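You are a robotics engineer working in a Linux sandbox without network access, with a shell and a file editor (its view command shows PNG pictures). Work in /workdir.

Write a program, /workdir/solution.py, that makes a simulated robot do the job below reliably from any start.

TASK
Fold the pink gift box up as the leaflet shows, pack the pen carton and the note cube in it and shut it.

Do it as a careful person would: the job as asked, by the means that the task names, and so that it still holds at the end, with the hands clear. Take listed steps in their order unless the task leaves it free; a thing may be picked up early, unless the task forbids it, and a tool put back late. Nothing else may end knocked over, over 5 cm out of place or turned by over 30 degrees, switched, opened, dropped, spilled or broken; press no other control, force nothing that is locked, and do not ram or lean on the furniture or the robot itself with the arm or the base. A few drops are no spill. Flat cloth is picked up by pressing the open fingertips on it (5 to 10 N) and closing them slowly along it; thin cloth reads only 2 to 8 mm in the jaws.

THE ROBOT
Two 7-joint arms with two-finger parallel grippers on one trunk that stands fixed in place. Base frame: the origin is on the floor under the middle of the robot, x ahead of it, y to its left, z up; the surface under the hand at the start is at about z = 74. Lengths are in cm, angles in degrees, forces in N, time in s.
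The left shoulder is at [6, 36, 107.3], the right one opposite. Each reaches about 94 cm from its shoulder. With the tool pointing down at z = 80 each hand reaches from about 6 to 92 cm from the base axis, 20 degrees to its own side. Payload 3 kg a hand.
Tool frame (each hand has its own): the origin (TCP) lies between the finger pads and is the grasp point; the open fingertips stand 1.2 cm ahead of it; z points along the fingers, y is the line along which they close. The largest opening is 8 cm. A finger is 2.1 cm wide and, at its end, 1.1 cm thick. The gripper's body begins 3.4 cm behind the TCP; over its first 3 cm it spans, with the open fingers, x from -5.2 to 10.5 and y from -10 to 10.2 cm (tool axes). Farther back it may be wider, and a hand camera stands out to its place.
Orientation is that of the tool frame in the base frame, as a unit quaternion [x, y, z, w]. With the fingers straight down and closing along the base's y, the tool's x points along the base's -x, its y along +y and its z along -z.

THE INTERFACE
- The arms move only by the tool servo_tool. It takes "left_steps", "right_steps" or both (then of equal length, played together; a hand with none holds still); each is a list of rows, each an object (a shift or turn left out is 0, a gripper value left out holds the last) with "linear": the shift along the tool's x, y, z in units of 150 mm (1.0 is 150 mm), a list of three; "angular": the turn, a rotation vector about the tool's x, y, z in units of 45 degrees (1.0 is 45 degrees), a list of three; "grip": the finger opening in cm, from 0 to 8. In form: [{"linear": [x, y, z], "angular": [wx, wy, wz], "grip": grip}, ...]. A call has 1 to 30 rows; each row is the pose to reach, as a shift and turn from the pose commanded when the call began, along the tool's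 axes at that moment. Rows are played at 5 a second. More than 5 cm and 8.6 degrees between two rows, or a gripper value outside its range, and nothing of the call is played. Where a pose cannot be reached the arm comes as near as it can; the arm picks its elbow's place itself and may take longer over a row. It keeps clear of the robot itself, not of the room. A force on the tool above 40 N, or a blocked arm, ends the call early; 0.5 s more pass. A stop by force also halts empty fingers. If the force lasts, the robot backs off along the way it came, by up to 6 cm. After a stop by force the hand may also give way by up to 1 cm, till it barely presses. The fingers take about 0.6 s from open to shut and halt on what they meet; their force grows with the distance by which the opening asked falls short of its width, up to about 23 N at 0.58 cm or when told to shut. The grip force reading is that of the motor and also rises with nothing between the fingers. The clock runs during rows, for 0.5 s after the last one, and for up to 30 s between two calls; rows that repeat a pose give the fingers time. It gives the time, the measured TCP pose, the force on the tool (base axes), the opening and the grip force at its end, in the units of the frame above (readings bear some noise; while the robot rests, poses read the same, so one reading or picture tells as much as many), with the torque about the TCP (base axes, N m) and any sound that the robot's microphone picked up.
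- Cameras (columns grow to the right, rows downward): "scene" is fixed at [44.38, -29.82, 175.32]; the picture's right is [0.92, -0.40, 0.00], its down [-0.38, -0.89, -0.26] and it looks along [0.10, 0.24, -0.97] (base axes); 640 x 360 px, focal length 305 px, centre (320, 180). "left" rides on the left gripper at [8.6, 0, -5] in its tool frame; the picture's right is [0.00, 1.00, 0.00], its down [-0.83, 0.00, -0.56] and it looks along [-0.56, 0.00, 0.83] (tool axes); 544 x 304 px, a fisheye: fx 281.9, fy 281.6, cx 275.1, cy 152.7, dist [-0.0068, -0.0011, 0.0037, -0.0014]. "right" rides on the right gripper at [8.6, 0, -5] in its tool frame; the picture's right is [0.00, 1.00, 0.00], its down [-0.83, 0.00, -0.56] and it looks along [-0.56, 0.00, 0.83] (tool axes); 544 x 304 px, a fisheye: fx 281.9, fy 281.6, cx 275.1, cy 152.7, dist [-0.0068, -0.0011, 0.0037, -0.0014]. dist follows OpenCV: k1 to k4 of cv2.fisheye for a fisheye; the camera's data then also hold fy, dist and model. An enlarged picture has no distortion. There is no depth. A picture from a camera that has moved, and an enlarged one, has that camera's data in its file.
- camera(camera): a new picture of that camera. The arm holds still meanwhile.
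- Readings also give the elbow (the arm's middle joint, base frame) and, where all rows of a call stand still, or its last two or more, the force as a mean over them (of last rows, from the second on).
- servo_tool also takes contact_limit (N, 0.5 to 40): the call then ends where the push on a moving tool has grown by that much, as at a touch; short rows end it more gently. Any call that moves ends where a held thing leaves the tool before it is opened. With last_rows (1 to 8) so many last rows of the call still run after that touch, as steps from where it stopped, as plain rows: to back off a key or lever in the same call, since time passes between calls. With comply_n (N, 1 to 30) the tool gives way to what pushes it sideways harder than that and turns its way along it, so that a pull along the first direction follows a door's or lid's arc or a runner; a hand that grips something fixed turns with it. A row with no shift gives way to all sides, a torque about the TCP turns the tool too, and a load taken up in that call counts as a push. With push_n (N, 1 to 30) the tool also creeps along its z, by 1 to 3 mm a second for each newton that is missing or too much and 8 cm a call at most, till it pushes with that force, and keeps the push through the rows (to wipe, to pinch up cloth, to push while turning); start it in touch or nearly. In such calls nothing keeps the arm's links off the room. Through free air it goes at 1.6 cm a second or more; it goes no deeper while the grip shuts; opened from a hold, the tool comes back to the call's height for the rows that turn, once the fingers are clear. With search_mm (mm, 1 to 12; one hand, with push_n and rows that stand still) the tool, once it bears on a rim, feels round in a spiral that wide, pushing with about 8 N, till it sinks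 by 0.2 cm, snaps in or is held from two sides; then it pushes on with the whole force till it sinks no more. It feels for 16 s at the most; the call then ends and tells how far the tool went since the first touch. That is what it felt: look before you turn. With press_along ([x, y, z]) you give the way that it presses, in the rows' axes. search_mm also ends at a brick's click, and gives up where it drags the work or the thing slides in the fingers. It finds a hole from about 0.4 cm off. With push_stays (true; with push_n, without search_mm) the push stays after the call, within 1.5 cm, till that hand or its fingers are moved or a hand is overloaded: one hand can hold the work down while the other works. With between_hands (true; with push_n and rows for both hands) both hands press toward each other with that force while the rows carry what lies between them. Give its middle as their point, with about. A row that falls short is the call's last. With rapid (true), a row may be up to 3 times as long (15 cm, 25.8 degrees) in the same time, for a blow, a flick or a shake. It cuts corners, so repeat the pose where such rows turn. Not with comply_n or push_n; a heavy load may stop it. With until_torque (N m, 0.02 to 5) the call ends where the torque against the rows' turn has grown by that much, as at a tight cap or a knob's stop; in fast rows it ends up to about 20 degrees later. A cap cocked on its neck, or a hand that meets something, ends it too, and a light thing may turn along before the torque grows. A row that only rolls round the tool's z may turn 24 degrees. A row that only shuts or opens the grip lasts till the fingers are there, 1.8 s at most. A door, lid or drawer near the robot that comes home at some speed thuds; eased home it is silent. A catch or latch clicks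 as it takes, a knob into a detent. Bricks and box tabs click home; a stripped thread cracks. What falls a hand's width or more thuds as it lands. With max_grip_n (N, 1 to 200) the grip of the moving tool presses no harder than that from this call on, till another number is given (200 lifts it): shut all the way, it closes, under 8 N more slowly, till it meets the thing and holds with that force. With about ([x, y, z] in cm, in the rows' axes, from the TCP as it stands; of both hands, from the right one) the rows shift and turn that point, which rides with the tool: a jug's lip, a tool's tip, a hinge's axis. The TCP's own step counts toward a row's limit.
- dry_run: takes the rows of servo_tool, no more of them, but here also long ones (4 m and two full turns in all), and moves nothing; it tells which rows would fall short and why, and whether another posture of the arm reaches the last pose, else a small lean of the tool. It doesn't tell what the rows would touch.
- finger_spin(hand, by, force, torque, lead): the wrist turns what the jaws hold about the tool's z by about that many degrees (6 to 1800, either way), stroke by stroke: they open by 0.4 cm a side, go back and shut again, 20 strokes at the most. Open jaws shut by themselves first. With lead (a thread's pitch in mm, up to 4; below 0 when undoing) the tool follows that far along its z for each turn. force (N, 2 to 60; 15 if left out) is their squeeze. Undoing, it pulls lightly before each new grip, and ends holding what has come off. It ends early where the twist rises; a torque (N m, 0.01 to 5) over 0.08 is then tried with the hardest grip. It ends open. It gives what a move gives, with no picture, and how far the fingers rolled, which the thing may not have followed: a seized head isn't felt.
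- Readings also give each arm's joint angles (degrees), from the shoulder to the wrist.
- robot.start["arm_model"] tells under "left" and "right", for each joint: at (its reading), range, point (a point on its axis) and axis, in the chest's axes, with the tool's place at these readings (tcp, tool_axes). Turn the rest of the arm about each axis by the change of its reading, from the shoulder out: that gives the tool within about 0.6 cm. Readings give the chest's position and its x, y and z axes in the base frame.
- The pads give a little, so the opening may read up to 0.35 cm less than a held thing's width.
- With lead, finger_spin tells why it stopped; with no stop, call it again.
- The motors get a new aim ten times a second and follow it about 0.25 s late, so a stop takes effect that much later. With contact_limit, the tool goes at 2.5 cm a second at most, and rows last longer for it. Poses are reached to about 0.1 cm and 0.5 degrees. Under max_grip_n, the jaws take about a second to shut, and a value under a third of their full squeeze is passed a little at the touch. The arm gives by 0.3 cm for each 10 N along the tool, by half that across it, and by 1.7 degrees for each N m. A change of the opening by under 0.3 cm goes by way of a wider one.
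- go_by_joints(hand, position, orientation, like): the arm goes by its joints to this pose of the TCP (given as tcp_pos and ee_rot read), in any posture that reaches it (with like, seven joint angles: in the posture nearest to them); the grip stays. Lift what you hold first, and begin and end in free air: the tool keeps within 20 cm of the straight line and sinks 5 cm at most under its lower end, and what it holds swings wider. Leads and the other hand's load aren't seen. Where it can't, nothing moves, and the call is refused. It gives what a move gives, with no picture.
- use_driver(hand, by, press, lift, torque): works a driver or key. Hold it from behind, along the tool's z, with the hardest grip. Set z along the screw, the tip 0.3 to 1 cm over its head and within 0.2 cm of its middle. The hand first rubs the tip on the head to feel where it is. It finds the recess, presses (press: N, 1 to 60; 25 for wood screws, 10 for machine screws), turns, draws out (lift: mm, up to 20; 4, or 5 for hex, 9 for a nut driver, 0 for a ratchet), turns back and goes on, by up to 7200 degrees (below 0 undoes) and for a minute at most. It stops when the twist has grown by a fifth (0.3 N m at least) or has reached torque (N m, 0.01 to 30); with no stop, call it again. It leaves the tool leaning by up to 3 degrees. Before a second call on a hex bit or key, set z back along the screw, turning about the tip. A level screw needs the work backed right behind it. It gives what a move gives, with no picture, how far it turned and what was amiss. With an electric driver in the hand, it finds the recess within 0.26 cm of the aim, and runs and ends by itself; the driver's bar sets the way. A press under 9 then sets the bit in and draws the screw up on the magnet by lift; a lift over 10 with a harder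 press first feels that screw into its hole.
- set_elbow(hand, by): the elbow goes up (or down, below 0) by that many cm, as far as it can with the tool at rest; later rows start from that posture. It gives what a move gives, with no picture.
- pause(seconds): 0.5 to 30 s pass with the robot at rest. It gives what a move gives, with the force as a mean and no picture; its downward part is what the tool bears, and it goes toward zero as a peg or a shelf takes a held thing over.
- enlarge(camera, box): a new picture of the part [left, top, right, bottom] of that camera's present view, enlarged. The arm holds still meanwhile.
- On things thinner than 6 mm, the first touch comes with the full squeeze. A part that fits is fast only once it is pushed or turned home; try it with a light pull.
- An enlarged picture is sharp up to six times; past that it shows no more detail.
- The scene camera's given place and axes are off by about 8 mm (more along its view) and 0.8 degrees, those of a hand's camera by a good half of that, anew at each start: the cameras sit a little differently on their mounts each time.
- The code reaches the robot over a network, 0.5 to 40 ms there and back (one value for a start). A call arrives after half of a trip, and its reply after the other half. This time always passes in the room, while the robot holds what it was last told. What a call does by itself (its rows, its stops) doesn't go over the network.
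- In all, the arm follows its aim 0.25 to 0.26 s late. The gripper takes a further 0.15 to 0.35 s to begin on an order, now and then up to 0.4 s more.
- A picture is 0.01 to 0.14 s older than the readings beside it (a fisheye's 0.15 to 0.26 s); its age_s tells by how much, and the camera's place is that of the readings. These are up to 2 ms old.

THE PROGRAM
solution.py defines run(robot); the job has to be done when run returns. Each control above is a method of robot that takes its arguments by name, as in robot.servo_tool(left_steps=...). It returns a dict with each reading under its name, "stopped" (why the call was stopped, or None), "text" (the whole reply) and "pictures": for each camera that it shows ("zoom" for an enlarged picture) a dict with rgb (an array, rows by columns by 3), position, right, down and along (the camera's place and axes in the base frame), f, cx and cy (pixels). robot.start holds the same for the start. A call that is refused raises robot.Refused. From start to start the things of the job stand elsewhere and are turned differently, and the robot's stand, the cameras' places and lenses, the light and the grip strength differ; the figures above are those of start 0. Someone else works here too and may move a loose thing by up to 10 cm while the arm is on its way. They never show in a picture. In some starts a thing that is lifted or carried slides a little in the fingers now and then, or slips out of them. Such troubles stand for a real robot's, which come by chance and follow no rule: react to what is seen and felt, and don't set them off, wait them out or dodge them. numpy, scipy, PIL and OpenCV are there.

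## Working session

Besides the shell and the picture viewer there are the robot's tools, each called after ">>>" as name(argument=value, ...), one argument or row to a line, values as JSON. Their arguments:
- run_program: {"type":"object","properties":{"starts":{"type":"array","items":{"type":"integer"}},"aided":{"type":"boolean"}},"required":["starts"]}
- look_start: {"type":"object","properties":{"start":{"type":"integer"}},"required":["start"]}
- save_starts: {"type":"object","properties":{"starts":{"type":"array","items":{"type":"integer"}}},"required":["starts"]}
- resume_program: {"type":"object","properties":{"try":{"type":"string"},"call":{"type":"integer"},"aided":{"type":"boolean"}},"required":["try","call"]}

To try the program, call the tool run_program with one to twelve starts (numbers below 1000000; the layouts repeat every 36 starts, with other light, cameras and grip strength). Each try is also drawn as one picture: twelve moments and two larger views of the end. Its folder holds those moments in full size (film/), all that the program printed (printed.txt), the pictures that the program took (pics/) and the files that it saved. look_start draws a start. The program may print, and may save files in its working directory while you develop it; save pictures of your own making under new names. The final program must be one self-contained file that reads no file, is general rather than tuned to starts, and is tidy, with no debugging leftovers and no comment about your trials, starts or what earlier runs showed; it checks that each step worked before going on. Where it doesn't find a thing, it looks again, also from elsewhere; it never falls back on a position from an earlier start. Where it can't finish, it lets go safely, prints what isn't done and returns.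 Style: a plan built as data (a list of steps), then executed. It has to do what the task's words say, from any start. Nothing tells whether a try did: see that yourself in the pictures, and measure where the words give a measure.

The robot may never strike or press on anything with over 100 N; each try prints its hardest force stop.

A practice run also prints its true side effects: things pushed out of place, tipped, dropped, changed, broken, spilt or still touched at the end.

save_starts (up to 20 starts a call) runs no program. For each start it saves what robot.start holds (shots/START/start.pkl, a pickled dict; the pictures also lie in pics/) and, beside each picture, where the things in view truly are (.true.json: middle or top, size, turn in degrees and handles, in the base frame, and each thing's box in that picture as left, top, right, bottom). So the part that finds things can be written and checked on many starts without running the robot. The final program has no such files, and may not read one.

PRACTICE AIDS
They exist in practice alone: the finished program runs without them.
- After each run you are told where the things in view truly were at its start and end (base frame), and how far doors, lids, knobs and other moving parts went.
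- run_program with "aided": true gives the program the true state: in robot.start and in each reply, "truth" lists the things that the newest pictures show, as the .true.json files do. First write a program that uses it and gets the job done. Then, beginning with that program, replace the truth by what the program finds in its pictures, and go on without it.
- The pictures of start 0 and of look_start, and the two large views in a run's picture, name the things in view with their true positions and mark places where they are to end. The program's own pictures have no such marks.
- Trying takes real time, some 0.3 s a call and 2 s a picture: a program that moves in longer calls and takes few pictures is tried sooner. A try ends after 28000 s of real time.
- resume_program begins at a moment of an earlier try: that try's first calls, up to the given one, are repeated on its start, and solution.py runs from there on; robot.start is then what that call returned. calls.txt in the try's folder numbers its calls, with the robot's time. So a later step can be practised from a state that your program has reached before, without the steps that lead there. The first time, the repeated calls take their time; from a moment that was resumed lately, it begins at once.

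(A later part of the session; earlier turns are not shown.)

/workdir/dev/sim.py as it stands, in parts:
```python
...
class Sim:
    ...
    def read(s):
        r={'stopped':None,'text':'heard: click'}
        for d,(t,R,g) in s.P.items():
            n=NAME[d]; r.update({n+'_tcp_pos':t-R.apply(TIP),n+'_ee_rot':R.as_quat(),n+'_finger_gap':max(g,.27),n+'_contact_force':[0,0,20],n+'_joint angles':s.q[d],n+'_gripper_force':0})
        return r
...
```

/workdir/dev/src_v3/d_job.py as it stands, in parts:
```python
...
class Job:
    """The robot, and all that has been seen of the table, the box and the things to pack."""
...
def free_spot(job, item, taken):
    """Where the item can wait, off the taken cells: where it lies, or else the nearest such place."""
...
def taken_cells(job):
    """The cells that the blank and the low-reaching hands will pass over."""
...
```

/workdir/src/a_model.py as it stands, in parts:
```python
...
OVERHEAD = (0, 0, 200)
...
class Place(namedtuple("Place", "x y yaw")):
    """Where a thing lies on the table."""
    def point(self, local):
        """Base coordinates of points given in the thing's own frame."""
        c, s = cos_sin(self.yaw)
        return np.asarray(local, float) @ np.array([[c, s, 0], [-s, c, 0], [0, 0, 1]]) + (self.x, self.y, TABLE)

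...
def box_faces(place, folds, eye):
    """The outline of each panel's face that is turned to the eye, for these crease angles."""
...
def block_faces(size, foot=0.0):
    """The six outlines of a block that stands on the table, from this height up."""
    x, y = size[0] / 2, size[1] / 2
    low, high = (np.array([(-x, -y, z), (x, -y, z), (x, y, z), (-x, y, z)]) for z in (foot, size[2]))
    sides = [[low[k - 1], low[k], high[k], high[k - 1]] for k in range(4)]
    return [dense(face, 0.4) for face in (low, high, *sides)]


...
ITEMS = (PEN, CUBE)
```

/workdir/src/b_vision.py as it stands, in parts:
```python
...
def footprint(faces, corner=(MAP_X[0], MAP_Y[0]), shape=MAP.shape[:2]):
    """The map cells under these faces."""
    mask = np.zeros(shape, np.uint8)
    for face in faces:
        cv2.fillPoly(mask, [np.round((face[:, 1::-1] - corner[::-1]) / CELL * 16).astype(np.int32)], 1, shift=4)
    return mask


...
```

```bash
cd /workdir; for d in runs/101_*; do echo $d; awk '/^== 14/,/^== 15/' $d/log.txt | cut -c1-230 | grep -v "^  fit" | head -70; done | head -230
```

```text
runs/101_start23
== 14 lock the left side after call 145 t=318.4 box(54.8, -0.3, -90.0, 0) bw=90 fw=85 lbe=89 lfe=89 liw=36 llw=1 low=85 lwt=50 l=4 rbe=-1 tf=1
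  #146 l(-8.7,-1.0,2.7) g4.63 box(54.7, 0.5, -91.0, 0) liw=40 low=88 lwt=96
  #147 l(-9.0,-1.0,2.7) g3.03 box(54.7, 0.8, -90.0, 0) liw=46 low=90 lwt=98
  #148 l(-8.9,-1.0,1.7) F[0 2 4] g3.05 liw=54
  #149 l(-9.4,-1.0,1.7) F[-1 0 4] g0.86 box(54.7, 0.1, -90.0, 0) liw=101 lwt=79
! #150 l(-9.4,-1.0,1.2) F[1 0 4] g1.39 J[ 43  33 -12 126  17  23  16] heard: click, click box(54.6, 0.2, -91.0, 0) liw=98 lwt=81
  #151 l(-9.4,-1.0,1.3) F[-2 0 3] g2.97 
  #152 l(-24.0,-5.1,13.9) g2.97 
  #153 l(-27.1,-5.1,24.0) g8.01 
  #154 l(-27.1,-5.1,24.0) g8.01 
    fit_box [54.7 0.4 -91] err [0.1 0.2 0] share 0.95 {'back': 90}
== 15 let go of the back wall after call 155 t=339.4 box(54.6, 0.2, -91.0, 0) bw=90 fw=86 lbe=90 llw=1 lwt=81 l=4 rbe=-1 rfe=-1 tf=1
runs/101_start78
== 14 lock the left side after call 155 t=336.6 box(55.0, 4.0, -90.0, 0) bw=91 fw=87 lbe=89 lfe=89 liw=38 llw=1 low=85 lwt=48 l=4 rbe=-1 tf=1
  #156 l(-8.7,-1.1,2.6) g4.63 box(54.9, 4.7, -91.0, 0) low=88 lwt=98
  #157 l(-9.1,-1.0,2.6) g2.88 liw=49 low=90
  #158 l(-9.0,-1.0,1.6) F[1 0 4] g2.88 liw=57
  #159 l(-9.4,-1.0,1.7) F[1 1 4] g0.87 box(55.2, 4.3, -90.0, 0) liw=110 lwt=70
  #160 l(-9.4,-1.1,1.3) F[0 -1 8] g1.38 
  #161 l(-9.4,-1.1,1.4) g2.94 
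  #162 l(-9.0,-1.0,1.5) g2.94 
  #163 l(-9.4,-1.1,1.5) g0.85 
  #164 l(-9.3,-1.1,1.3) F[1 -1 6] g1.24 
  #165 l(-9.4,-1.1,1.4) g2.96 
  #166 l(-9.0,-1.1,1.5) g2.96 box(55.1, 4.2, -91.0, 0) 
  #167 l(-9.4,-1.1,1.6) g0.85 box(55.1, 4.3, -90.0, 0) 
  #168 l(-9.4,-1.0,1.2) F[1 0 8] g1.18 box(55.1, 4.3, -91.0, 0) 
  #169 l(-9.4,-1.0,1.4) g2.93 liw=108
  #170 l(-8.9,-1.1,1.5) g2.93 
  #171 l(-9.3,-1.1,1.5) g0.86 box(55.1, 4.2, -90.0, 0) liw=110
  #172 l(-9.3,-1.1,1.3) F[0 -1 7] g1.09 
  #173 l(-9.3,-1.1,1.4) g2.97 liw=108
  #174 l(-9.0,-1.1,1.5) g2.97 
  #175 l(-9.5,-1.2,1.5) g0.86 liw=110
! #176 l(-9.4,-1.1,1.3) F[0 -3 9] g0.97 J[ 29  30  -4 130   6  20  21] heard: click, click liw=100 lwt=81
  #177 l(-9.5,-1.1,1.3) g3.04 liw=98
  #178 l(-24.0,-5.1,14.0) g3.04 box(55.1, 4.3, -91.0, 0) 
  #179 l(-27.1,-5.0,24.0) g7.99 
    fit_box [55.2 4.5 -90.8] err [0.1 0.2 0.2] share 0.99 {'back': 91}
== 15 let go of the back wall after call 180 t=393.8 box(55.1, 4.3, -91.0, 0) bw=91 fw=86 lbe=90 llw=1 lwt=81 l=4 rbe=-1 rfe=-1 tf=1
runs/101_start86
== 14 lock the left side after call 146 t=327.2 box(50.5, 0.0, -90.0, 0) bw=91 fw=84 lbe=89 lfe=89 liw=32 low=87 lwt=50 l=3 rbe=-1 tf=1
  #147 l(-8.8,-1.0,2.8) g4.65 box(50.3, 0.7, -92.0, 0) liw=42 low=90 lwt=92
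  #148 l(-8.9,-1.0,2.6) g3.01 box(50.4, 0.7, -91.0, 0) liw=51 lwt=95
  #149 l(-9.0,-1.0,1.5) F[-1 0 2] g3.0 fw=86 liw=56 lwt=98
  #150 l(-9.3,-0.9,1.7) F[0 -1 3] g0.88 box(50.5, 0.1, -90.0, 0) liw=110 lwt=70
  #151 l(-9.4,-1.0,1.2) F[-2 -2 11] g1.46 box(50.4, 0.4, -90.0, 0) liw=101 lwt=72
  #152 l(-9.4,-1.0,1.4) g2.95 
  #153 l(-8.9,-1.0,1.5) g2.95 box(50.3, 0.2, -91.0, 0) 
  #154 l(-9.3,-1.0,1.5) g0.86 box(50.4, 0.0, -90.0, 0) fw=84 liw=111 lwt=69
  #155 l(-9.3,-1.0,1.3) F[0 0 6] g1.23 liw=108
  #156 l(-9.3,-1.0,1.4) g3.01 
  #157 l(-8.9,-1.0,1.5) g3.01 box(50.4, 0.0, -91.0, 0) 
  #158 l(-9.3,-1.0,1.5) g0.85 box(50.4, 0.0, -90.0, 0) liw=110
  #159 l(-9.3,-0.9,1.3) F[0 0 7] g1.17 
  #160 l(-9.3,-0.9,1.4) g3.03 box(50.4, 0.1, -91.0, 0) liw=108
  #161 l(-8.9,-1.0,1.5) g3.03 
  #162 l(-9.3,-1.0,1.5) g0.87 box(50.4, 0.0, -90.0, 0) liw=111
  #163 l(-9.4,-1.0,1.3) F[2 0 5] g1.09 liw=108
  #164 l(-9.4,-1.0,1.4) g3.01 box(50.3, 0.8, -91.0, 0) liw=88 low=88 lwt=71
  #165 l(-9.0,-1.0,1.6) g3.04 liw=84
  #166 l(-9.3,-1.0,1.6) g0.87 box(50.4, 0.0, -90.0, 0) liw=110 low=90
  #167 l(-9.4,-0.9,1.4) F[-3 -1 8] g1.05 box(50.4, 0.2, -91.0, 0) liw=108
  #168 l(-9.4,-0.9,1.4) g3.04 box(50.3, 0.7, -91.0, 0) liw=89 low=88
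  #169 l(-8.9,-1.1,1.5) g3.05 liw=82 lwt=74
  #170 l(-9.4,-1.0,1.5) g0.89 box(50.4, 0.1, -90.0, 0) liw=110 low=90 lwt=70
! #171 l(-9.4,-1.1,1.3) F[-2 -3 7] g0.93 J[ 23  29   7 133 -10  18  38] heard: click, click liw=100 lwt=80
  #172 l(-9.4,-1.1,1.3) g3.05 
  #173 l(-24.1,-4.7,14.2) g3.05 box(50.3, 0.1, -91.0, 0) 
  #174 l(-27.0,-4.9,24.0) g8.0 
    fit_box [50.2 0.1 -91.3] err [0 0 -0.3] share 0.96 {'back': 90}
== 15 let go of the back wall after call 175 t=395.1 box(50.2, 0.1, -91.0, 0) bw=91 fw=84 lbe=90 lwt=80 l=2 rbe=-1 rfe=-1 tf=1
runs/101_start88
== 14 lock the left side after call 155 t=334.4 box(49.8, 4.3, -90.0, 0) bw=89 fw=86 lbe=89 lfe=89 liw=36 llw=1 low=88 lwt=48 l=6 rbe=-1 tf=1
  #156 l(-8.8,-1.1,2.7) F[-1 0 3] g4.61 box(49.7, 5.0, -90.0, 0) low=90 lwt=98
  #157 l(-9.0,-1.1,2.6) g3.04 liw=47
  #158 l(-9.0,-1.1,1.7) F[0 0 3] g2.98 liw=54
  #159 l(-9.4,-1.0,1.7) F[-1 1 6] g0.84 box(49.8, 4.5, -90.0, 0) liw=110 lwt=70
  #160 l(-9.4,-1.0,1.3) F[-1 0 9] g1.36 
  #161 l(-9.4,-1.0,1.4) g2.94 liw=108
  #162 l(-8.9,-1.0,1.4) g2.94 
  #163 l(-9.3,-1.0,1.5) g0.86 liw=110
  #164 l(-9.3,-1.0,1.3) F[-1 -3 10] g1.25 
  #165 l(-9.3,-0.9,1.4) g2.94 liw=108
  #166 l(-8.9,-1.1,1.5) g2.94 
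  #167 l(-9.3,-1.0,1.4) g0.85 liw=104 lwt=77
! #168 l(-9.4,-1.0,1.2) F[1 0 6] g1.17 J[ 49  28 -17 138  27  17   8] heard: click, click box(49.7, 4.4, -91.0, 0) liw=98 lwt=81
  #169 l(-9.4,-1.0,1.3) g2.97 
  #170 l(-24.1,-5.0,14.0) g2.97 
  #171 l(-26.9,-5.1,24.1) g8.0 
  #172 l(-26.9,-5.1,24.1) g8.0 
    fit_box [49.8 4.5 -91] err [0.1 0 0] share 0.98 {'back': 90}
== 15 let go of the back wall after call 173 t=374.5 box(49.7, 4.5, -91.0, 0) bw=89 fw=86 lbe=90 llw=1 lwt=81 l=5 rbe=-1 rfe=-1 tf=1
runs/101_start89
== 14 lock the left side after call 190 t=389.3 box(55.1, -0.3, -90.0, 0) bw=91 fw=84 lbe=89 lfe=89 liw=36 low=86 lwt=50 l=5 rbe=-1 tf=1
  #191 l(-8.7,-1.1,2.5) g4.63 box(55.0, 0.5, -91.0, 0) liw=45 low=90 lwt=90
  #192 l(-8.9,-1.1,2.6) g2.97 box(55.1, 0.3, -90.0, 0) liw=53 lwt=93
  #193 l(-8.9,-1.1,1.6) F[0 1 2] g2.94 box(55.1, 0.3, -91.0, 0) fw=86 liw=56 lwt=98
  #194 l(-9.2,-1.1,1.6) F[0 1 4] g0.87 box(55.2, -0.3, -90.0, 0) liw=109 lwt=71
  #195 l(-9.3,-1.1,1.3) F[2 -2 8] g1.37 
  #196 l(-9.2,-1.1,1.4) g2.97 
  #197 l(-8.8,-1.1,1.4) g2.97 
  #198 l(-9.3,-1.0,1.5) g0.87 
  #199 l(-9.3,-1.0,1.3) F[2 1 5] g1.28 box(55.2, -0.2, -91.0, 0) fw=84
  #200 l(-9.3,-1.0,1.4) g2.98 
  #201 l(-8.8,-1.1,1.4) g2.98 
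  #202 l(-9.2,-1.1,1.5) g0.88 box(55.3, -0.4, -90.0, 0) liw=111 lwt=69
  #203 l(-9.3,-1.1,1.4) F[-2 -3 11] g1.35 box(55.2, -0.1, -90.0, 0) liw=105
  #204 l(-9.3,-1.1,1.4) g3.01 
  #205 l(-8.9,-1.1,1.4) g3.01 box(55.2, -0.2, -91.0, 0) lwt=71
  #206 l(-9.3,-1.1,1.5) g0.87 liw=111 lwt=69
  #207 l(-9.3,-1.0,1.3) F[-1 -1 8] g1.17 box(55.3, -0.1, -90.0, 0) liw=107
  #208 l(-9.3,-1.1,1.4) g2.96 
  #209 l(-8.9,-1.0,1.4) g2.96 box(55.2, -0.4, -91.0, 0) 
  #210 l(-9.3,-1.0,1.4) g0.86 box(55.3, -0.3, -90.0, 0) liw=110
  #211 l(-9.3,-0.9,1.3) F[0 -1 8] g1.15 liw=107
  #212 l(-9.3,-1.0,1.4) g3.02 
  #213 l(-8.9,-1.0,1.5) g3.02 box(55.3, -0.3, -91.0, 0) 
  #214 l(-9.2,-1.0,1.5) g0.87 box(55.3, -0.4, -90.0, 0) liw=111
  #215 l(-9.2,-0.9,1.3) F[1 -4 11] g0.95 
  #216 l(-9.2,-0.9,1.4) F[1 -1 2] g3.01 box(55.3, -0.3, -91.0, 0) liw=93 lwt=72
  #217 l(-8.9,-1.1,1.5) g3.01 box(55.1, 0.1, -91.0, 0) liw=84 low=88
  #218 l(-9.3,-1.0,1.5) g0.88 box(55.3, -0.3, -90.0, 0) liw=112 low=90 lwt=68
  #219 l(-9.3,-1.0,1.4) F[0 -1 10] g0.92 
  #220 l(-9.3,-1.0,1.4) g3.01 box(55.2, 0.2, -91.0, 0) liw=92 low=88 lwt=70
FAILED 14 lock the left side Failed('the tabs do not click home') 
runs/101_start90
runs/101_start91
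== 14 lock the left side after call 153 t=328.0 box(54.9, -0.2, -90.0, 0) bw=90 fw=85 lbe=89 lfe=89 liw=36 llw=1 low=86 lwt=49 l=5 rbe=-1 tf=1
  #154 l(-8.6,-1.0,2.7) g4.62 box(54.8, 0.4, -91.0, 0) liw=38 low=90 lwt=96
  #155 l(-9.0,-1.0,2.7) g3.1 box(54.9, 0.7, -91.0, 0) liw=46 lwt=98
  #156 l(-8.9,-1.0,1.7) F[-2 1 3] g3.09 liw=53
  #157 l(-9.2,-1.0,1.6) F[0 -1 4] g0.92 box(54.9, -0.2, -90.0, 0) liw=103 lwt=77
! #158 l(-9.2,-1.0,1.2) F[1 0 6] g1.4 J[ 32  33  -3 125   3  22  26] heard: click, click box(54.8, -0.2, -91.0, 0) liw=98 lwt=81
  #159 l(-9.3,-1.0,1.3) g3.0 
  #160 l(-24.0,-4.9,14.0) g3.0 
  #161 l(-26.9,-5.1,24.0) g7.97 
    fit_box [54.8 -0.2 -91.2] err [0.1 0 -0.2] share 0.98 {'back': 90}
== 15 let go of the back wall after call 162 t=347.1 box(54.7, -0.2, -91.0, 0) bw=89 fw=86 lbe=90 llw=1 lwt=81 l=4 rbe=-1 rfe=-1 tf=1
runs/101_start92
== 14 lock the left side after call 152 t=326.7 box(56.3, -0.4, -90.0, 0) bw=90 fw=86 lbe=89 lfe=89 liw=38 low=86 lwt=48 l=5 rbe=-1 tf=1
  #153 l(-8.6,-1.0,2.6) g4.57 box(56.3, 0.5, -91.0, 0) low=88 lwt=97
  #154 l(-9.0,-1.0,2.6) g2.86 box(56.4, 0.5, -90.0, 0) liw=49 low=90
  #155 l(-8.9,-1.0,1.5) F[-2 0 3] g2.96 liw=55 lwt=99
  #156 l(-9.3,-1.0,1.5) g0.91 box(56.4, -0.2, -90.0, 0) liw=110 lwt=70
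! #157 l(-9.3,-1.0,1.2) F[0 -1 5] g1.32 J[ 38  34  -8 122  12  24  20] heard: click, click liw=96 lwt=84
  #158 l(-9.3,-1.0,1.3) g3.03 
  #159 l(-24.0,-5.0,14.0) g3.03 
  #160 l(-27.0,-5.0,23.9) g7.99 box(56.4, -0.1, -91.0, 0) 
    fit_box [56.4 0.1 -90.5] err [0 0.2 0.5] share 0.98 {'back': 92}
== 15 let go of the back wall after call 161 t=346.8 box(56.4, -0.1, -91.0, 0) bw=91 fw=86 lbe=90 lwt=84 l=4 rbe=-1 rfe=-1 tf=1
```

```bash
cd /workdir; sed -n 1,140p src/a_model.py; ls runs/101_start89; head -c 1500 runs/101_start89/jlog.txt
```

```text
"""Fold the flat gift box, pack the pen carton and the note cube, and shut the lid.

Lengths are in cm and angles in degrees. The box frame has its origin on the table under the
middle of the box floor, u toward the right side wall, v toward the lid and z up. A hand and
the side of the box that it works on share a sign: LEFT is -1 and RIGHT is +1.
"""
import re
from collections import namedtuple
from contextlib import suppress
from itertools import product

import cv2
import numpy as np
from scipy import ndimage
from scipy.optimize import least_squares
from scipy.spatial.transform import Rotation

LEFT, RIGHT = -1, 1
SIDES = (LEFT, RIGHT)
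NAME = {LEFT: "left", RIGHT: "right"}
TABLE = 74.0
SQUARE = -90.0
OVERHEAD = (0, 0, 200)


class Failed(Exception):
    """A step did not have the result that the next one needs."""


class Blocked(Failed):
    """A hand ran into something."""


class OutOfReach(Failed):
    """An arm could not follow its path to the end."""


def require(condition, complaint):
    if not condition:
        raise Failed(complaint)


def cos_sin(angle):
    return np.cos(np.radians(angle)), np.sin(np.radians(angle))


def about(axis, angle):
    return Rotation.from_euler(axis, angle, degrees=True)


def wrapped(angle, period=360.0):
    return (angle + period / 2) % period - period / 2


def sweep(start, end, step):
    """Values from start to end, both included, at most step apart."""
    return np.linspace(start, end, int(np.ceil(abs(end - start) / step)) + 1)


class Place(namedtuple("Place", "x y yaw")):
    """Where a thing lies on the table."""

    def point(self, local):
        """Base coordinates of points given in the thing's own frame."""
        c, s = cos_sin(self.yaw)
        return np.asarray(local, float) @ np.array([[c, s, 0], [-s, c, 0], [0, 0, 1]]) + (self.x, self.y, TABLE)

    def local(self, point):
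        c, s = cos_sin(self.yaw)
        return (np.asarray(point, float) - (self.x, self.y, TABLE)) @ np.array([[c, -s, 0], [s, c, 0], [0, 0, 1]])

    def distance(self, other):
        return np.hypot(self.x - other.x, self.y - other.y)

    def same_as(self, other):
        return self.distance(other) < 0.6 and abs(wrapped(self.yaw - other.yaw)) < 2


# ---------------------------------------------------------------- the shapes of the things

CARD = 0.3
HALF_DEPTH, HALF_WIDTH, WALL, LID = 5.9, 9.83, 5.5, 11.45


def dense(corners, step=0.7):
    """A closed outline with points at most step apart."""
    corners = np.asarray(corners, float)
    return np.vstack([np.linspace(a, b, int(np.ceil(np.linalg.norm(b - a) / step)), endpoint=False)
                      for a, b in zip(corners, np.roll(corners, -1, 0))])


def mirrored(half):
    return half + [(-u, v) for u, v in reversed(half)]


def blank_panels():
    """Each panel's parent, a point on its crease, the crease's axis and its outline when flat."""
    panels = {
        "floor": (None, (0, 0), (1, 0), mirrored([(9.83, -5.9), (9.83, 5.9)])),
        "front": ("floor", (0, -5.9), (-1, 0), mirrored([(9.49, -5.9), (9.49, -11.4), (1.1, -11.4), (0.6, -10.5)])),
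        "back": ("floor", (0, 5.9), (1, 0), mirrored([(9.49, 5.9), (9.49, 11.4)])),
        "lid": ("back", (0, 11.4), (1, 0), mirrored([(8.7, 11.4), (8.7, 22.85)])),
        "flap": ("lid", (0, 22.85), (1, 0), mirrored([(8.2, 22.85), (8.2, 26.0), (7.7, 27.2), (6.5, 27.72)])),
    }
    ear = [(9.49, 6.15), (14.9, 6.15), (14.85, 9.7), (12.4, 11.05), (9.49, 11.2)]
    sided = {
        "front ear": ("front", 9.49, [(u, -v) for u, v in ear]),
        "back ear": ("back", 9.49, ear),
        "wing": ("lid", 8.7, [(8.7, 11.6), (10.2, 12.3), (11.8, 13.9), (13.25, 16.5), (13.25, 20.6), (8.7, 22.35)]),
        "outer": ("floor", 9.83, [(9.83, -5.9), (15.33, -5.9), (15.33, 5.9), (9.83, 5.9)]),
        "rim": ("outer", 15.33, [(15.33, -5.9), (16.0, -5.6), (16.0, 5.6), (15.33, 5.9)]),
        "inner": ("rim", 16.0, [(16.0, -5.6), (21.45, -5.3), (21.45, 5.3), (16.0, 5.6)]),
    }
    for side in SIDES:
        for name, (parent, crease, outline) in sided.items():
            parent = (parent, side) if parent in sided else parent
            panels[name, side] = (parent, (side * crease, 0), (0, -side), [(side * u, v) for u, v in outline])
    return {name: (parent, np.array([*point, 0.0]), np.array([*axis, 0.0]), np.pad(dense(outline), ((0, 0), (0, 1))))
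            for name, (parent, point, axis, outline) in panels.items()}


PANELS = blank_panels()


def box_faces(place, folds, eye):
    """The outline of each panel's face that is turned to the eye, for these crease angles."""
    frames, faces = {None: (np.eye(3), np.array([0, 0, CARD / 2]))}, []
    eye = place.local(eye)
    for name, (parent, point, axis, outline) in PANELS.items():
        turn, shift = frames[parent]
        fold = cv2.Rodrigues(axis * np.radians(folds.get(name, 0.0)))[0]
        turn, shift = frames[name] = turn @ fold, shift + turn @ (point - fold @ point)
        facing = np.clip((eye - shift) @ turn[:, 2], -1, 1) * CARD / 2
        faces.append(place.point(outline @ turn.T + shift + facing * turn[:, 2]))
    return faces


def block_faces(size, foot=0.0):
    """The six outlines of a block that stands on the table, from this height up."""
    x, y = size[0] / 2, size[1] / 2
calls.txt
film
film.png
jlog.txt
log.txt
pics
printed.txt
solution.py
state_10_162.pkl
state_11_171.pkl
state_12_179.pkl
state_13_184.pkl
state_14_190.pkl
state_1_10.pkl
state_2_20.pkl
state_3_30.pkl
state_4_95.pkl
state_5_108.pkl
state_6_117.pkl
state_7_127.pkl
state_8_141.pkl
state_9_151.pkl
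1 l [15, -39, 4, 149, 3, 70, 17] 0.0 r [11, -39, 8, 149, 6, 70, 15] 0.0 servo_tool
5 l [23, 8, -4, 115, 0, 58, -71] 0.0 r [16, 3, -9, 120, 0, 57, -84] 0.0 servo_tool
8 l [34, 19, -8, 118, 4, 43, 24] 0.1 r [24, 14, -10, 127, 3, 39, 12] 0.1 servo_tool
11 l [29, 12, -15, 135, 6, 34, 39] 0.1 r [24, 14, -10, 127, 3, 40, 12] 0.0 servo_tool
13 l [26, 30, -10, 133, 17, 18, 31] 0.1 r [24, 14, -10, 127, 3, 40, 12] 0.1 servo_tool
14 l [26, 30, -10, 133, 17, 18, 31] 30.6 r [24, 14, -10, 127, 3, 40, 12] 0.0 servo_tool
15 l [28, 24, -13, 135, 14, 23, 33] 30.4 r [24, 14, -10, 127, 3, 40, 12] 0.1 servo_tool
16 l [7, 21, -8, 141, 10, 18, -10] 30.2 r [24, 14, -10, 127, 3, 40, 12] 0.0 servo_tool
17 l [5, 26, -6, 140, 12, 14, -11] 31.2 r [24, 14, -10, 127, 3, 40, 12] 0.1 servo_tool
18 l [5, 26, -6, 140, 12, 14, -11] 0.0 r [24, 14, -10, 127, 3, 40, 12] 0.0 servo_tool
19 l [9, 5, -12, 142, 2, 33, -4] 0.1 r [24, 14, -10, 127, 3, 40, 12] 0.1 servo_tool
21 l [9, 5, -12, 142, 2, 33, -4] 0.0 r [15, 19, -12, 124, 6, 37, -2] 0.1 servo_tool
23 l [9, 5, -12, 142, 2, 33, -4] 0.1 r [11, 34, -9, 121, 12, 25, -12] 0.1 servo_tool
24 l [9, 5, -12, 142, 2, 33, -4] 0.0 r [11, 34, -9, 121, 12, 25, -12] 30.9 servo_tool
25 l [9, 5, -12, 142, 2, 33, -4] 0.1 r [12, 30, -10, 122, 11, 28, -11] 31.0 servo_tool
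26 l [9, 5, -12, 142, 2, 33, -4] 0.1 r [9, 21, -11, 141, 13, 19, -13] 31.0 servo_tool
27 l [9, 5, -12, 142, 2, 33, -4] 0.1 r [8, 25, -9, 140, 15, 16, -15] 31.3 servo_tool
28 l [9, 5, -12, 142, 2, 33, -4] 0.1 r [7, 2
```

```bash
cd /workdir; ls dev
```

```text
Run 075-077: 'meet other arm' = posture: elbow wandered/flipped shoulder (17), wrist near singular J6~5, J5=65 (18). set_elbow works while gripping but can't unflip.
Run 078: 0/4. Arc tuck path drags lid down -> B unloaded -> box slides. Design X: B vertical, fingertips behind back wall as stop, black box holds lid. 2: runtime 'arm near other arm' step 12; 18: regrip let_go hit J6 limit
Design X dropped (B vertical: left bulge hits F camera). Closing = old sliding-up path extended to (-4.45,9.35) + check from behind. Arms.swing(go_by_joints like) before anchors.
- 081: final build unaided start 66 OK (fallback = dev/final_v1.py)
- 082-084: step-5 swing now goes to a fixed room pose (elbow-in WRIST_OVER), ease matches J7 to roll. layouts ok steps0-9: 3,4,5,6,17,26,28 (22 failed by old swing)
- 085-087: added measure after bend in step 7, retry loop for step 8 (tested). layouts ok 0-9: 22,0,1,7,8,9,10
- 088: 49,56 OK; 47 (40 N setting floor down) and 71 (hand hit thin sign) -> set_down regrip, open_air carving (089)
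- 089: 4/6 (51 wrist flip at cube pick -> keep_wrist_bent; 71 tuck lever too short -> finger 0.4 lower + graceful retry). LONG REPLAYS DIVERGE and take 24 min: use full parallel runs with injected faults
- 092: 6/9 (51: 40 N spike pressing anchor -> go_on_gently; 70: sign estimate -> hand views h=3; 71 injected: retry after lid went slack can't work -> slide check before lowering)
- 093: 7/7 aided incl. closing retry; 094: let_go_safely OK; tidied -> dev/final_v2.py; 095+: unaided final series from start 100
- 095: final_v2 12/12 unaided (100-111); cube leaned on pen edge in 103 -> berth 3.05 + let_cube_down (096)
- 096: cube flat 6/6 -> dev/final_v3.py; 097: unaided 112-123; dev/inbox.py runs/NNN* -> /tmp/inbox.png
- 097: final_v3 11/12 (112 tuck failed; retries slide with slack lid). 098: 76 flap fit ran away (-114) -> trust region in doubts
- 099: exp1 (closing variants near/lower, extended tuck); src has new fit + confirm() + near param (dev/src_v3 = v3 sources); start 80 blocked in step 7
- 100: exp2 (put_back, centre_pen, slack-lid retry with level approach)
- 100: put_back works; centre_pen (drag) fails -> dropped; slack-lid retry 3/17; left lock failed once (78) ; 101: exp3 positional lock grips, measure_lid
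b.sh
berth.py
cap.py
carve.py
carve2.py
carve3.py
cmpfit.py
cmpfit2.py
exp1.py
exp2.py
exp3.py
final_v1.py
final_v2.py
final_v3.py
fm.py
g8.py
geo.py
ik.py
inbox.py
inj.py
j6.py
l.sh
layouts.pkl
lib0.py
m2.py
mk.sh
mock.py
mt.py
off.py
post.py
probe.py
probe2.py
res.py
s.sh
show.py
sim.py
sim5.py
src_before_tidy
src_v3
st1.py
t_swing.py
tail.py
util.py
v.png
```

```bash
cd /workdir; cat runs/101_start90/log.txt | cut -c1-260; cat dev/off.py; cat dev/tail.py; ls runs/101_start90 runs/101_start90/pics; ls -d runs/*start18 runs/*start54 runs/*start90 2>/dev/null
```

```text
== 0 look over the table after call 0 t=0 box(57.4, 25.2, -55.0, 0) 
  #1 l(-24.0,38.1,36.0) g7.97 r(23.9,37.9,36.0) g7.98 
  #5 l(-8.6,9.7,28.0) g7.97 r(29.7,-16.0,28.1) g7.98 
  #8 l(-3.9,3.9,16.0) g7.97 r(22.7,-13.6,15.9) g7.98 
    calibrate [57.3 25.1 -54.7] err [-0.1 -0.1 0.3] share 0.97 [-0.53 0.4 -0.57 0.25 0.24 0.22] [0.29 0.36 -0.43 0.08 -0.29 0.12]
    search_item pen carton [63 52.5 84] err [2.3 -0.5 0] score 0.76
    search_item note cube [50 -3 18] err [0.4 0.5 6] score 0.81
   places [[48.2, 9.0], [47.0, 9.0], [55.0, 9.0]]
== 1 set the pen carton aside after call 10 t=10.7 box(57.4, 25.2, -55.0, 0) 
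FAILED 1 set the pen carton aside Failed('there is no room for the pen carton') 
import sys,json,glob,os
sys.path.insert(0,'/workdir')
import numpy as np
from PIL import Image
exec(''.join(open(f).read() for f in sorted(glob.glob('/workdir/src/*.py'))))
np.set_printoptions(precision=2,suppress=True,linewidth=200)
def pic(f):
    p=json.load(open(f[:-4]+'.json')); p['rgb']=np.array(Image.open(f).convert('RGB')); return p
class Run:
    def __init__(s,d):
        s.d=d; s.mounts={LEFT:np.zeros(6),RIGHT:np.zeros(6),'scene':np.zeros(6)}
        s.files=sorted(glob.glob(d+'/pics/*.png'))
        hs=[f for f in s.files if 'scene' not in f and '/000_' not in f][:6]
        v=[s.view(f) for f in hs]
        box=search_blank(v[2:4])[1]; s.box,s.share=calibrate(box,v,s.mounts)
    def view(s,f):
        if isinstance(f,int): f=[x for x in s.files if os.path.basename(x).startswith('%03d_'%f)][0]
        return View(pic(f),s.mounts[LEFT if 'left' in f else RIGHT if 'right' in f else 'scene'])
FOLDED={(n,s):a for s in SIDES for n,a in (("front ear",89),("back ear",89),("outer",90),("rim",80),("inner",100),("wing",95))}
def draw(view,place,folds,out,scale=2):
    im=cv2.resize(view.picture['rgb'],None,fx=scale,fy=scale,interpolation=cv2.INTER_CUBIC).copy()
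    for f in box_faces(place,folds,view.eye):
        cv2.polylines(im,[np.round((view.pixels(f)+.5)*scale).astype(np.int32)],True,(0,255,0),1)
    Image.fromarray(im).save(out)

# ======== DEV TAIL
import pickle,traceback,time as _t
np.set_printoptions(precision=2,suppress=True,linewidth=220,formatter={'float_kind':lambda x:'%g'%(round(x,2)+0)})
def log(*a): print(*a,file=open('log.txt','a'))
class Spy:
    def __init__(s,r,n0=0): s.r=r; s.start=r.start; s.Refused=r.Refused; s.n=n0; s.T={}; s.seen=[]; s.job=None; s.note(r.start); s.verbose=True; s.t=0
    def note(s,r):
        t=r.get('truth')
        if t:
            if isinstance(t,dict): t=t.get('things',[])
            s.seen=[]
            for x in t:
                n=x['name'].replace('pink gift box ','').replace('pink gift box','box'); s.T[n]=x; s.seen.append(n)
    def __getattr__(s,name):
        f=getattr(s.r,name)
        def call(**k):
            try: r=f(**k)
            except s.Refused as e: log('! REFUSED',name,str(e)[:150]); raise
            s.n+=1; s.note(r); s.t=r.get('time_s',s.t)
            if name in('servo_tool','go_by_joints','set_elbow'):
                msg=[l[:150] for l in r['text'].split('\n') if not l.startswith(('time_s','left_','right_','chest','left joints','right joints','stops so far'))]
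                msg=['TOUCH' if 'as much as was asked' in m else m for m in msg]
                B=s.job.box or ROOM; o=[]
                for h in ('left','right'):
                    if h+'_steps' in k or k.get('hand')==h:
                        R=Rotation.from_quat(r[h+'_ee_rot']); F=about('z',-B.yaw).apply(r[h+'_contact_force'])
                        q=B.local(np.array(r[h+'_tcp_pos'])+R.apply(TIP)); o.append(f"{h[0]}({q[0]:.1f},{q[1]:.1f},{q[2]:.{2 if abs(q[2])<.7 else 1}f})"+(f" F{F.round()}" if np.linalg.norm(F)>2.5 else '')+f" g{r[h+'_finger_gap']}"+(f" J{np.round(r[h+'_joint angles']).astype(int)}" if msg and msg!=['TOUCH'] else ''))
                    elif np.linalg.norm(r[h+'_contact_force'])>4: o.append(f"[{h[0]}F{about('z',-B.yaw).apply(r[h+'_contact_force']).round()}]")
                print(s.n,*[f"{h[0]} {np.round(r[h+'_joint angles']).astype(int).tolist()} {r[h+'_gripper_force']}" for h in ('left','right')],name,file=open('jlog.txt','a'))
                log('!' if msg and msg!=['TOUCH'] else ' ',f'#{s.n}',*o,*msg,s.angles())
            return r
        return call
    def angles(s,full=False):
        A={''.join(w[0] for w in n.split()):round(s.T[n]['now']) for n in sorted(s.seen) if 'now' in s.T[n]}
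        old=s.__dict__.setdefault('old',{}); d={k:v for k,v in A.items() if abs(v-old.get(k,0))>(-1 if full and v else 1)}; old.update(d)
        b=s.T.get('box'); bb=b and (b['centre'][0],b['centre'][1],b['yaw'],b['tilt']); out=''
        if bb and (full or np.abs(np.subtract(bb,s.__dict__.get('ob',(0,0,0,0)))).max()>.25): s.ob=bb; out='box%s '%(bb,)
        return out+' '.join(f'{k}={v}' for k,v in d.items())
def _wrap(name,show):
    f=globals()[name]
    def g(*a,**k):
        r=f(*a,**k); log('   ',name,show(a,r)); return r
    globals()[name]=g
def _err(p,n,per=360):
    t=SPY.T.get(n)
    return np.array(p).round(1) if not t else f"{np.array(p).round(1)} err {np.array([p.x-t['centre'][0],p.y-t['centre'][1],wrapped(p.yaw-t['yaw'],per)]).round(1)}"
_wrap('fit_box',lambda a,r:f"{_err(r[0],'box')} share {r[2]:.2f} { {k:round(r[1][k]) for k in a[2]} }")
_wrap('calibrate',lambda a,r:f"{_err(r[0],'box')} share {r[1]:.2f} {a[2][LEFT]} {a[2][RIGHT]}")
_wrap('fit_item',lambda a,r:f"{_err(r[0],a[0].name,a[0].period)} share {r[1]:.2f}")
_wrap('search_item',lambda a,r:f"{a[0].name} {_err(r[1],a[0].name,a[0].period)} score {r[0]:.2f}")
_wrap('packed',lambda a,r:r)
_wrap('bend_flap_under',lambda a,r:r)
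_wrap('measure_lid',lambda a,r:round(a[0].folds['lid']))
_wrap('pen_in_fingers',lambda a,r:r if r is None else a[0].box.local(r))
_wrap('search_box',lambda a,r:_err(r,'box'))
def dev(robot,first=0,last=None,state=None,n0=0,plan=None,peek=True):
    global SPY
    SPY=Spy(robot,n0); job=SPY.job=Job(SPY)
    if state:
        import base64,zlib
        S=pickle.loads(zlib.decompress(base64.b64decode(state)))
        for k in ('box','edge_place','flat_place','work_place'): S[k]=Place(*S[k])
        S['items']={it:Place(*S['items'][it.name]) for it in ITEMS}
        job.arms.aim={s:Way(p,Rotation.from_quat(q)) for s,(p,q) in S.pop('aim').items()}
        A=S.pop('anchor'); job.__dict__.update(S)
        if A:
            job.anchor=Anchor(job,*A[:4])
            if len(A)>4: job.anchor.frame=Place(*A[4])
    for number,(title,step,*d) in list(enumerate(plan or PLAN))[first:last]:
        if job.table is not None:
            S={k:v for k,v in job.__dict__.items() if k not in('robot','arms')}
            for k in ('box','edge_place','flat_place','work_place'): S[k]=tuple(S[k])
            S['items']={it.name:tuple(p) for it,p in job.items.items()}; S['aim']={s:(w.tip,w.turn.as_quat()) for s,w in job.arms.aim.items()}
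            S['anchor']=job.anchor and (job.anchor.side,job.anchor.u,job.anchor.lean,job.anchor.out,tuple(job.anchor.frame))
            pickle.dump(S,open(f'state_{number}_{SPY.n}.pkl','wb'))
        n=SPY.n
        if peek and number>4: SPY.camera(camera='scene')
        log(f'== {number} {title} after call {n} t={SPY.t}',SPY.angles(True))
        try: step(job,*d)
        except Exception as e:
            log('FAILED',number,title,repr(e),traceback.format_exc()[-700:] if not isinstance(e,Failed) else ''); print('FAILED',title,e); break
        if step is survey: log('   places',np.array([job.edge_place,job.flat_place,job.work_place])[:,:2].round(1).tolist())
    else:
        if peek: SPY.camera(camera='scene')
        log('== END',SPY.n,SPY.t,SPY.angles(True))
    return job
runs/101_start90:
calls.txt
film
film.png
jlog.txt
log.txt
pics
printed.txt
solution.py
state_1_10.pkl

runs/101_start90/pics:
000_left.json
000_left.png
000_right.json
000_right.png
000_scene.json
000_scene.png
002_left.json
002_left.png
003_right.json
003_right.png
004_scene.json
004_scene.png
006_left.json
006_left.png
007_right.json
007_right.png
010_left.json
010_left.png
011_right.json
011_right.png
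runs/071_start18
runs/072_start18
runs/073_start18
runs/077_start18
runs/078_start18
runs/079_start18
runs/101_start90
```

View /workdir/runs/101_start90/film.png

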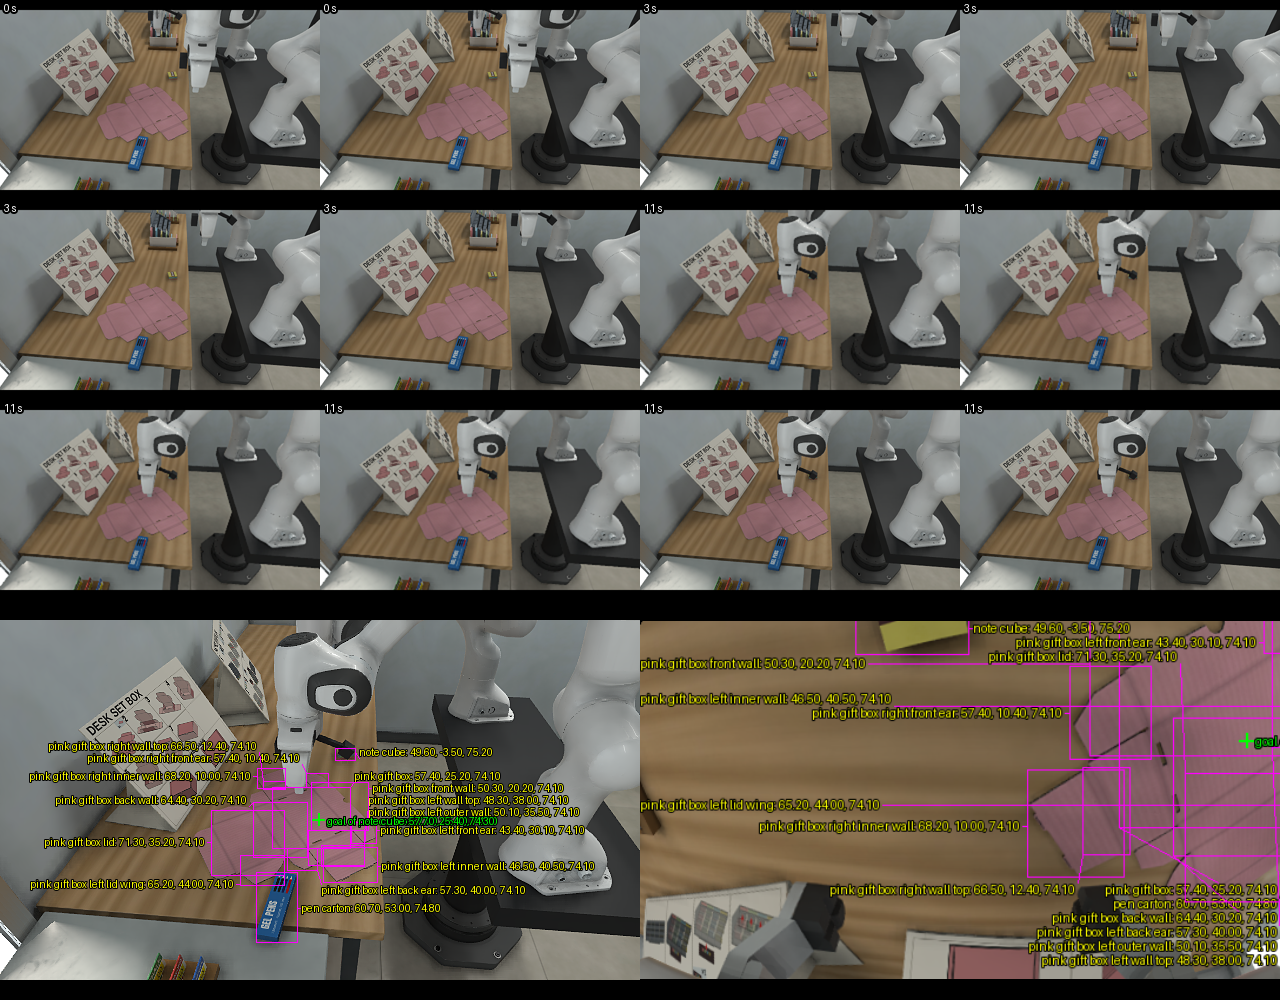

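```bash
cd /workdir; cat > dev/spot.py <<'P'
import sys,pickle,glob
exec(open('/workdir/dev/off.py').read())
def load(d,step=1):
    S=pickle.load(open(glob.glob(d+f'/state_{step}_*.pkl')[0],'rb'))
    job=Job.__new__(Job)
    for k in ('box','edge_place','flat_place','work_place'): S[k]=Place(*S[k])
    S['items']={it:Place(*S['items'][it.name]) for it in ITEMS}
    job.__dict__.update(S); return job
def picture(job,spots=()):
    taken=taken_cells(job)
    im=np.zeros(job.table.shape+(3,),np.uint8); im[job.table]=(170,130,80); im[job.furniture]=(60,60,200)
    im[taken]=(im[taken]*.6+np.array([100,0,0])).astype(np.uint8)
    im[footprint(box_faces(job.box,{},OVERHEAD))>0]=(255,150,200)
    for it,p in job.items.items(): im[footprint([p.point(block_faces(it.size)[0])])>0]=(0,255,255)
    for it,p in spots: im[footprint([p.point(block_faces(it.size)[0])])>0]=(0,255,0)
    return cv2.resize(im[::-1,::-1],None,fx=2,fy=2,interpolation=cv2.INTER_NEAREST)
if __name__=='__main__':
    ims=[]
    for d in sys.argv[1:]:
        job=load(d); sp=[]
        for it in ITEMS:
            try: sp.append((it,free_spot(job,it,taken_cells(job))))
            except Failed as e: print(d,e)
        print(d,job.front,job.work_place,[np.round(p,1) for _,p in sp])
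        ims.append(picture(job,sp))
    Image.fromarray(np.vstack(ims)).save('/tmp/spot.png')
P
python3 dev/spot.py runs/101_start90 runs/079_start18; grep -n "MAP\b\|MAP_X\|CELL\|EASY_REACH *=" src/a_model.py src/b_vision.py src/c_arms.py | head -20
```

```text
runs/101_start90 there is no room for the pen carton
runs/101_start90 39.75 Place(x=55.0, y=np.float64(9.0), yaw=-90.0) [array([ 48., -30.,   0.])]
runs/079_start18 39.75 Place(x=55.0, y=np.float64(10.5), yaw=-90.0) [array([73.5, 54.5,  0. ]), array([ 47.5, -28.5,   0. ])]
src/b_vision.py:59:CELL = 0.5
src/b_vision.py:60:MAP_X, MAP_Y = np.arange(15, 110, CELL), np.arange(-80, 80, CELL)
src/b_vision.py:61:MAP = np.stack(np.meshgrid(MAP_X, MAP_Y, indexing="ij"), -1)
src/b_vision.py:66:    points = np.concatenate([MAP, np.full((*MAP.shape[:2], 1), TABLE + height)], -1)
src/b_vision.py:70:def footprint(faces, corner=(MAP_X[0], MAP_Y[0]), shape=MAP.shape[:2]):
src/b_vision.py:74:        cv2.fillPoly(mask, [np.round((face[:, 1::-1] - corner[::-1]) / CELL * 16).astype(np.int32)], 1, shift=4)
src/b_vision.py:80:    cells = 2 * int(radius / CELL) + 1
src/b_vision.py:89:            best = (score[cell], Place(*MAP[cell], wrapped(yaw)))
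```

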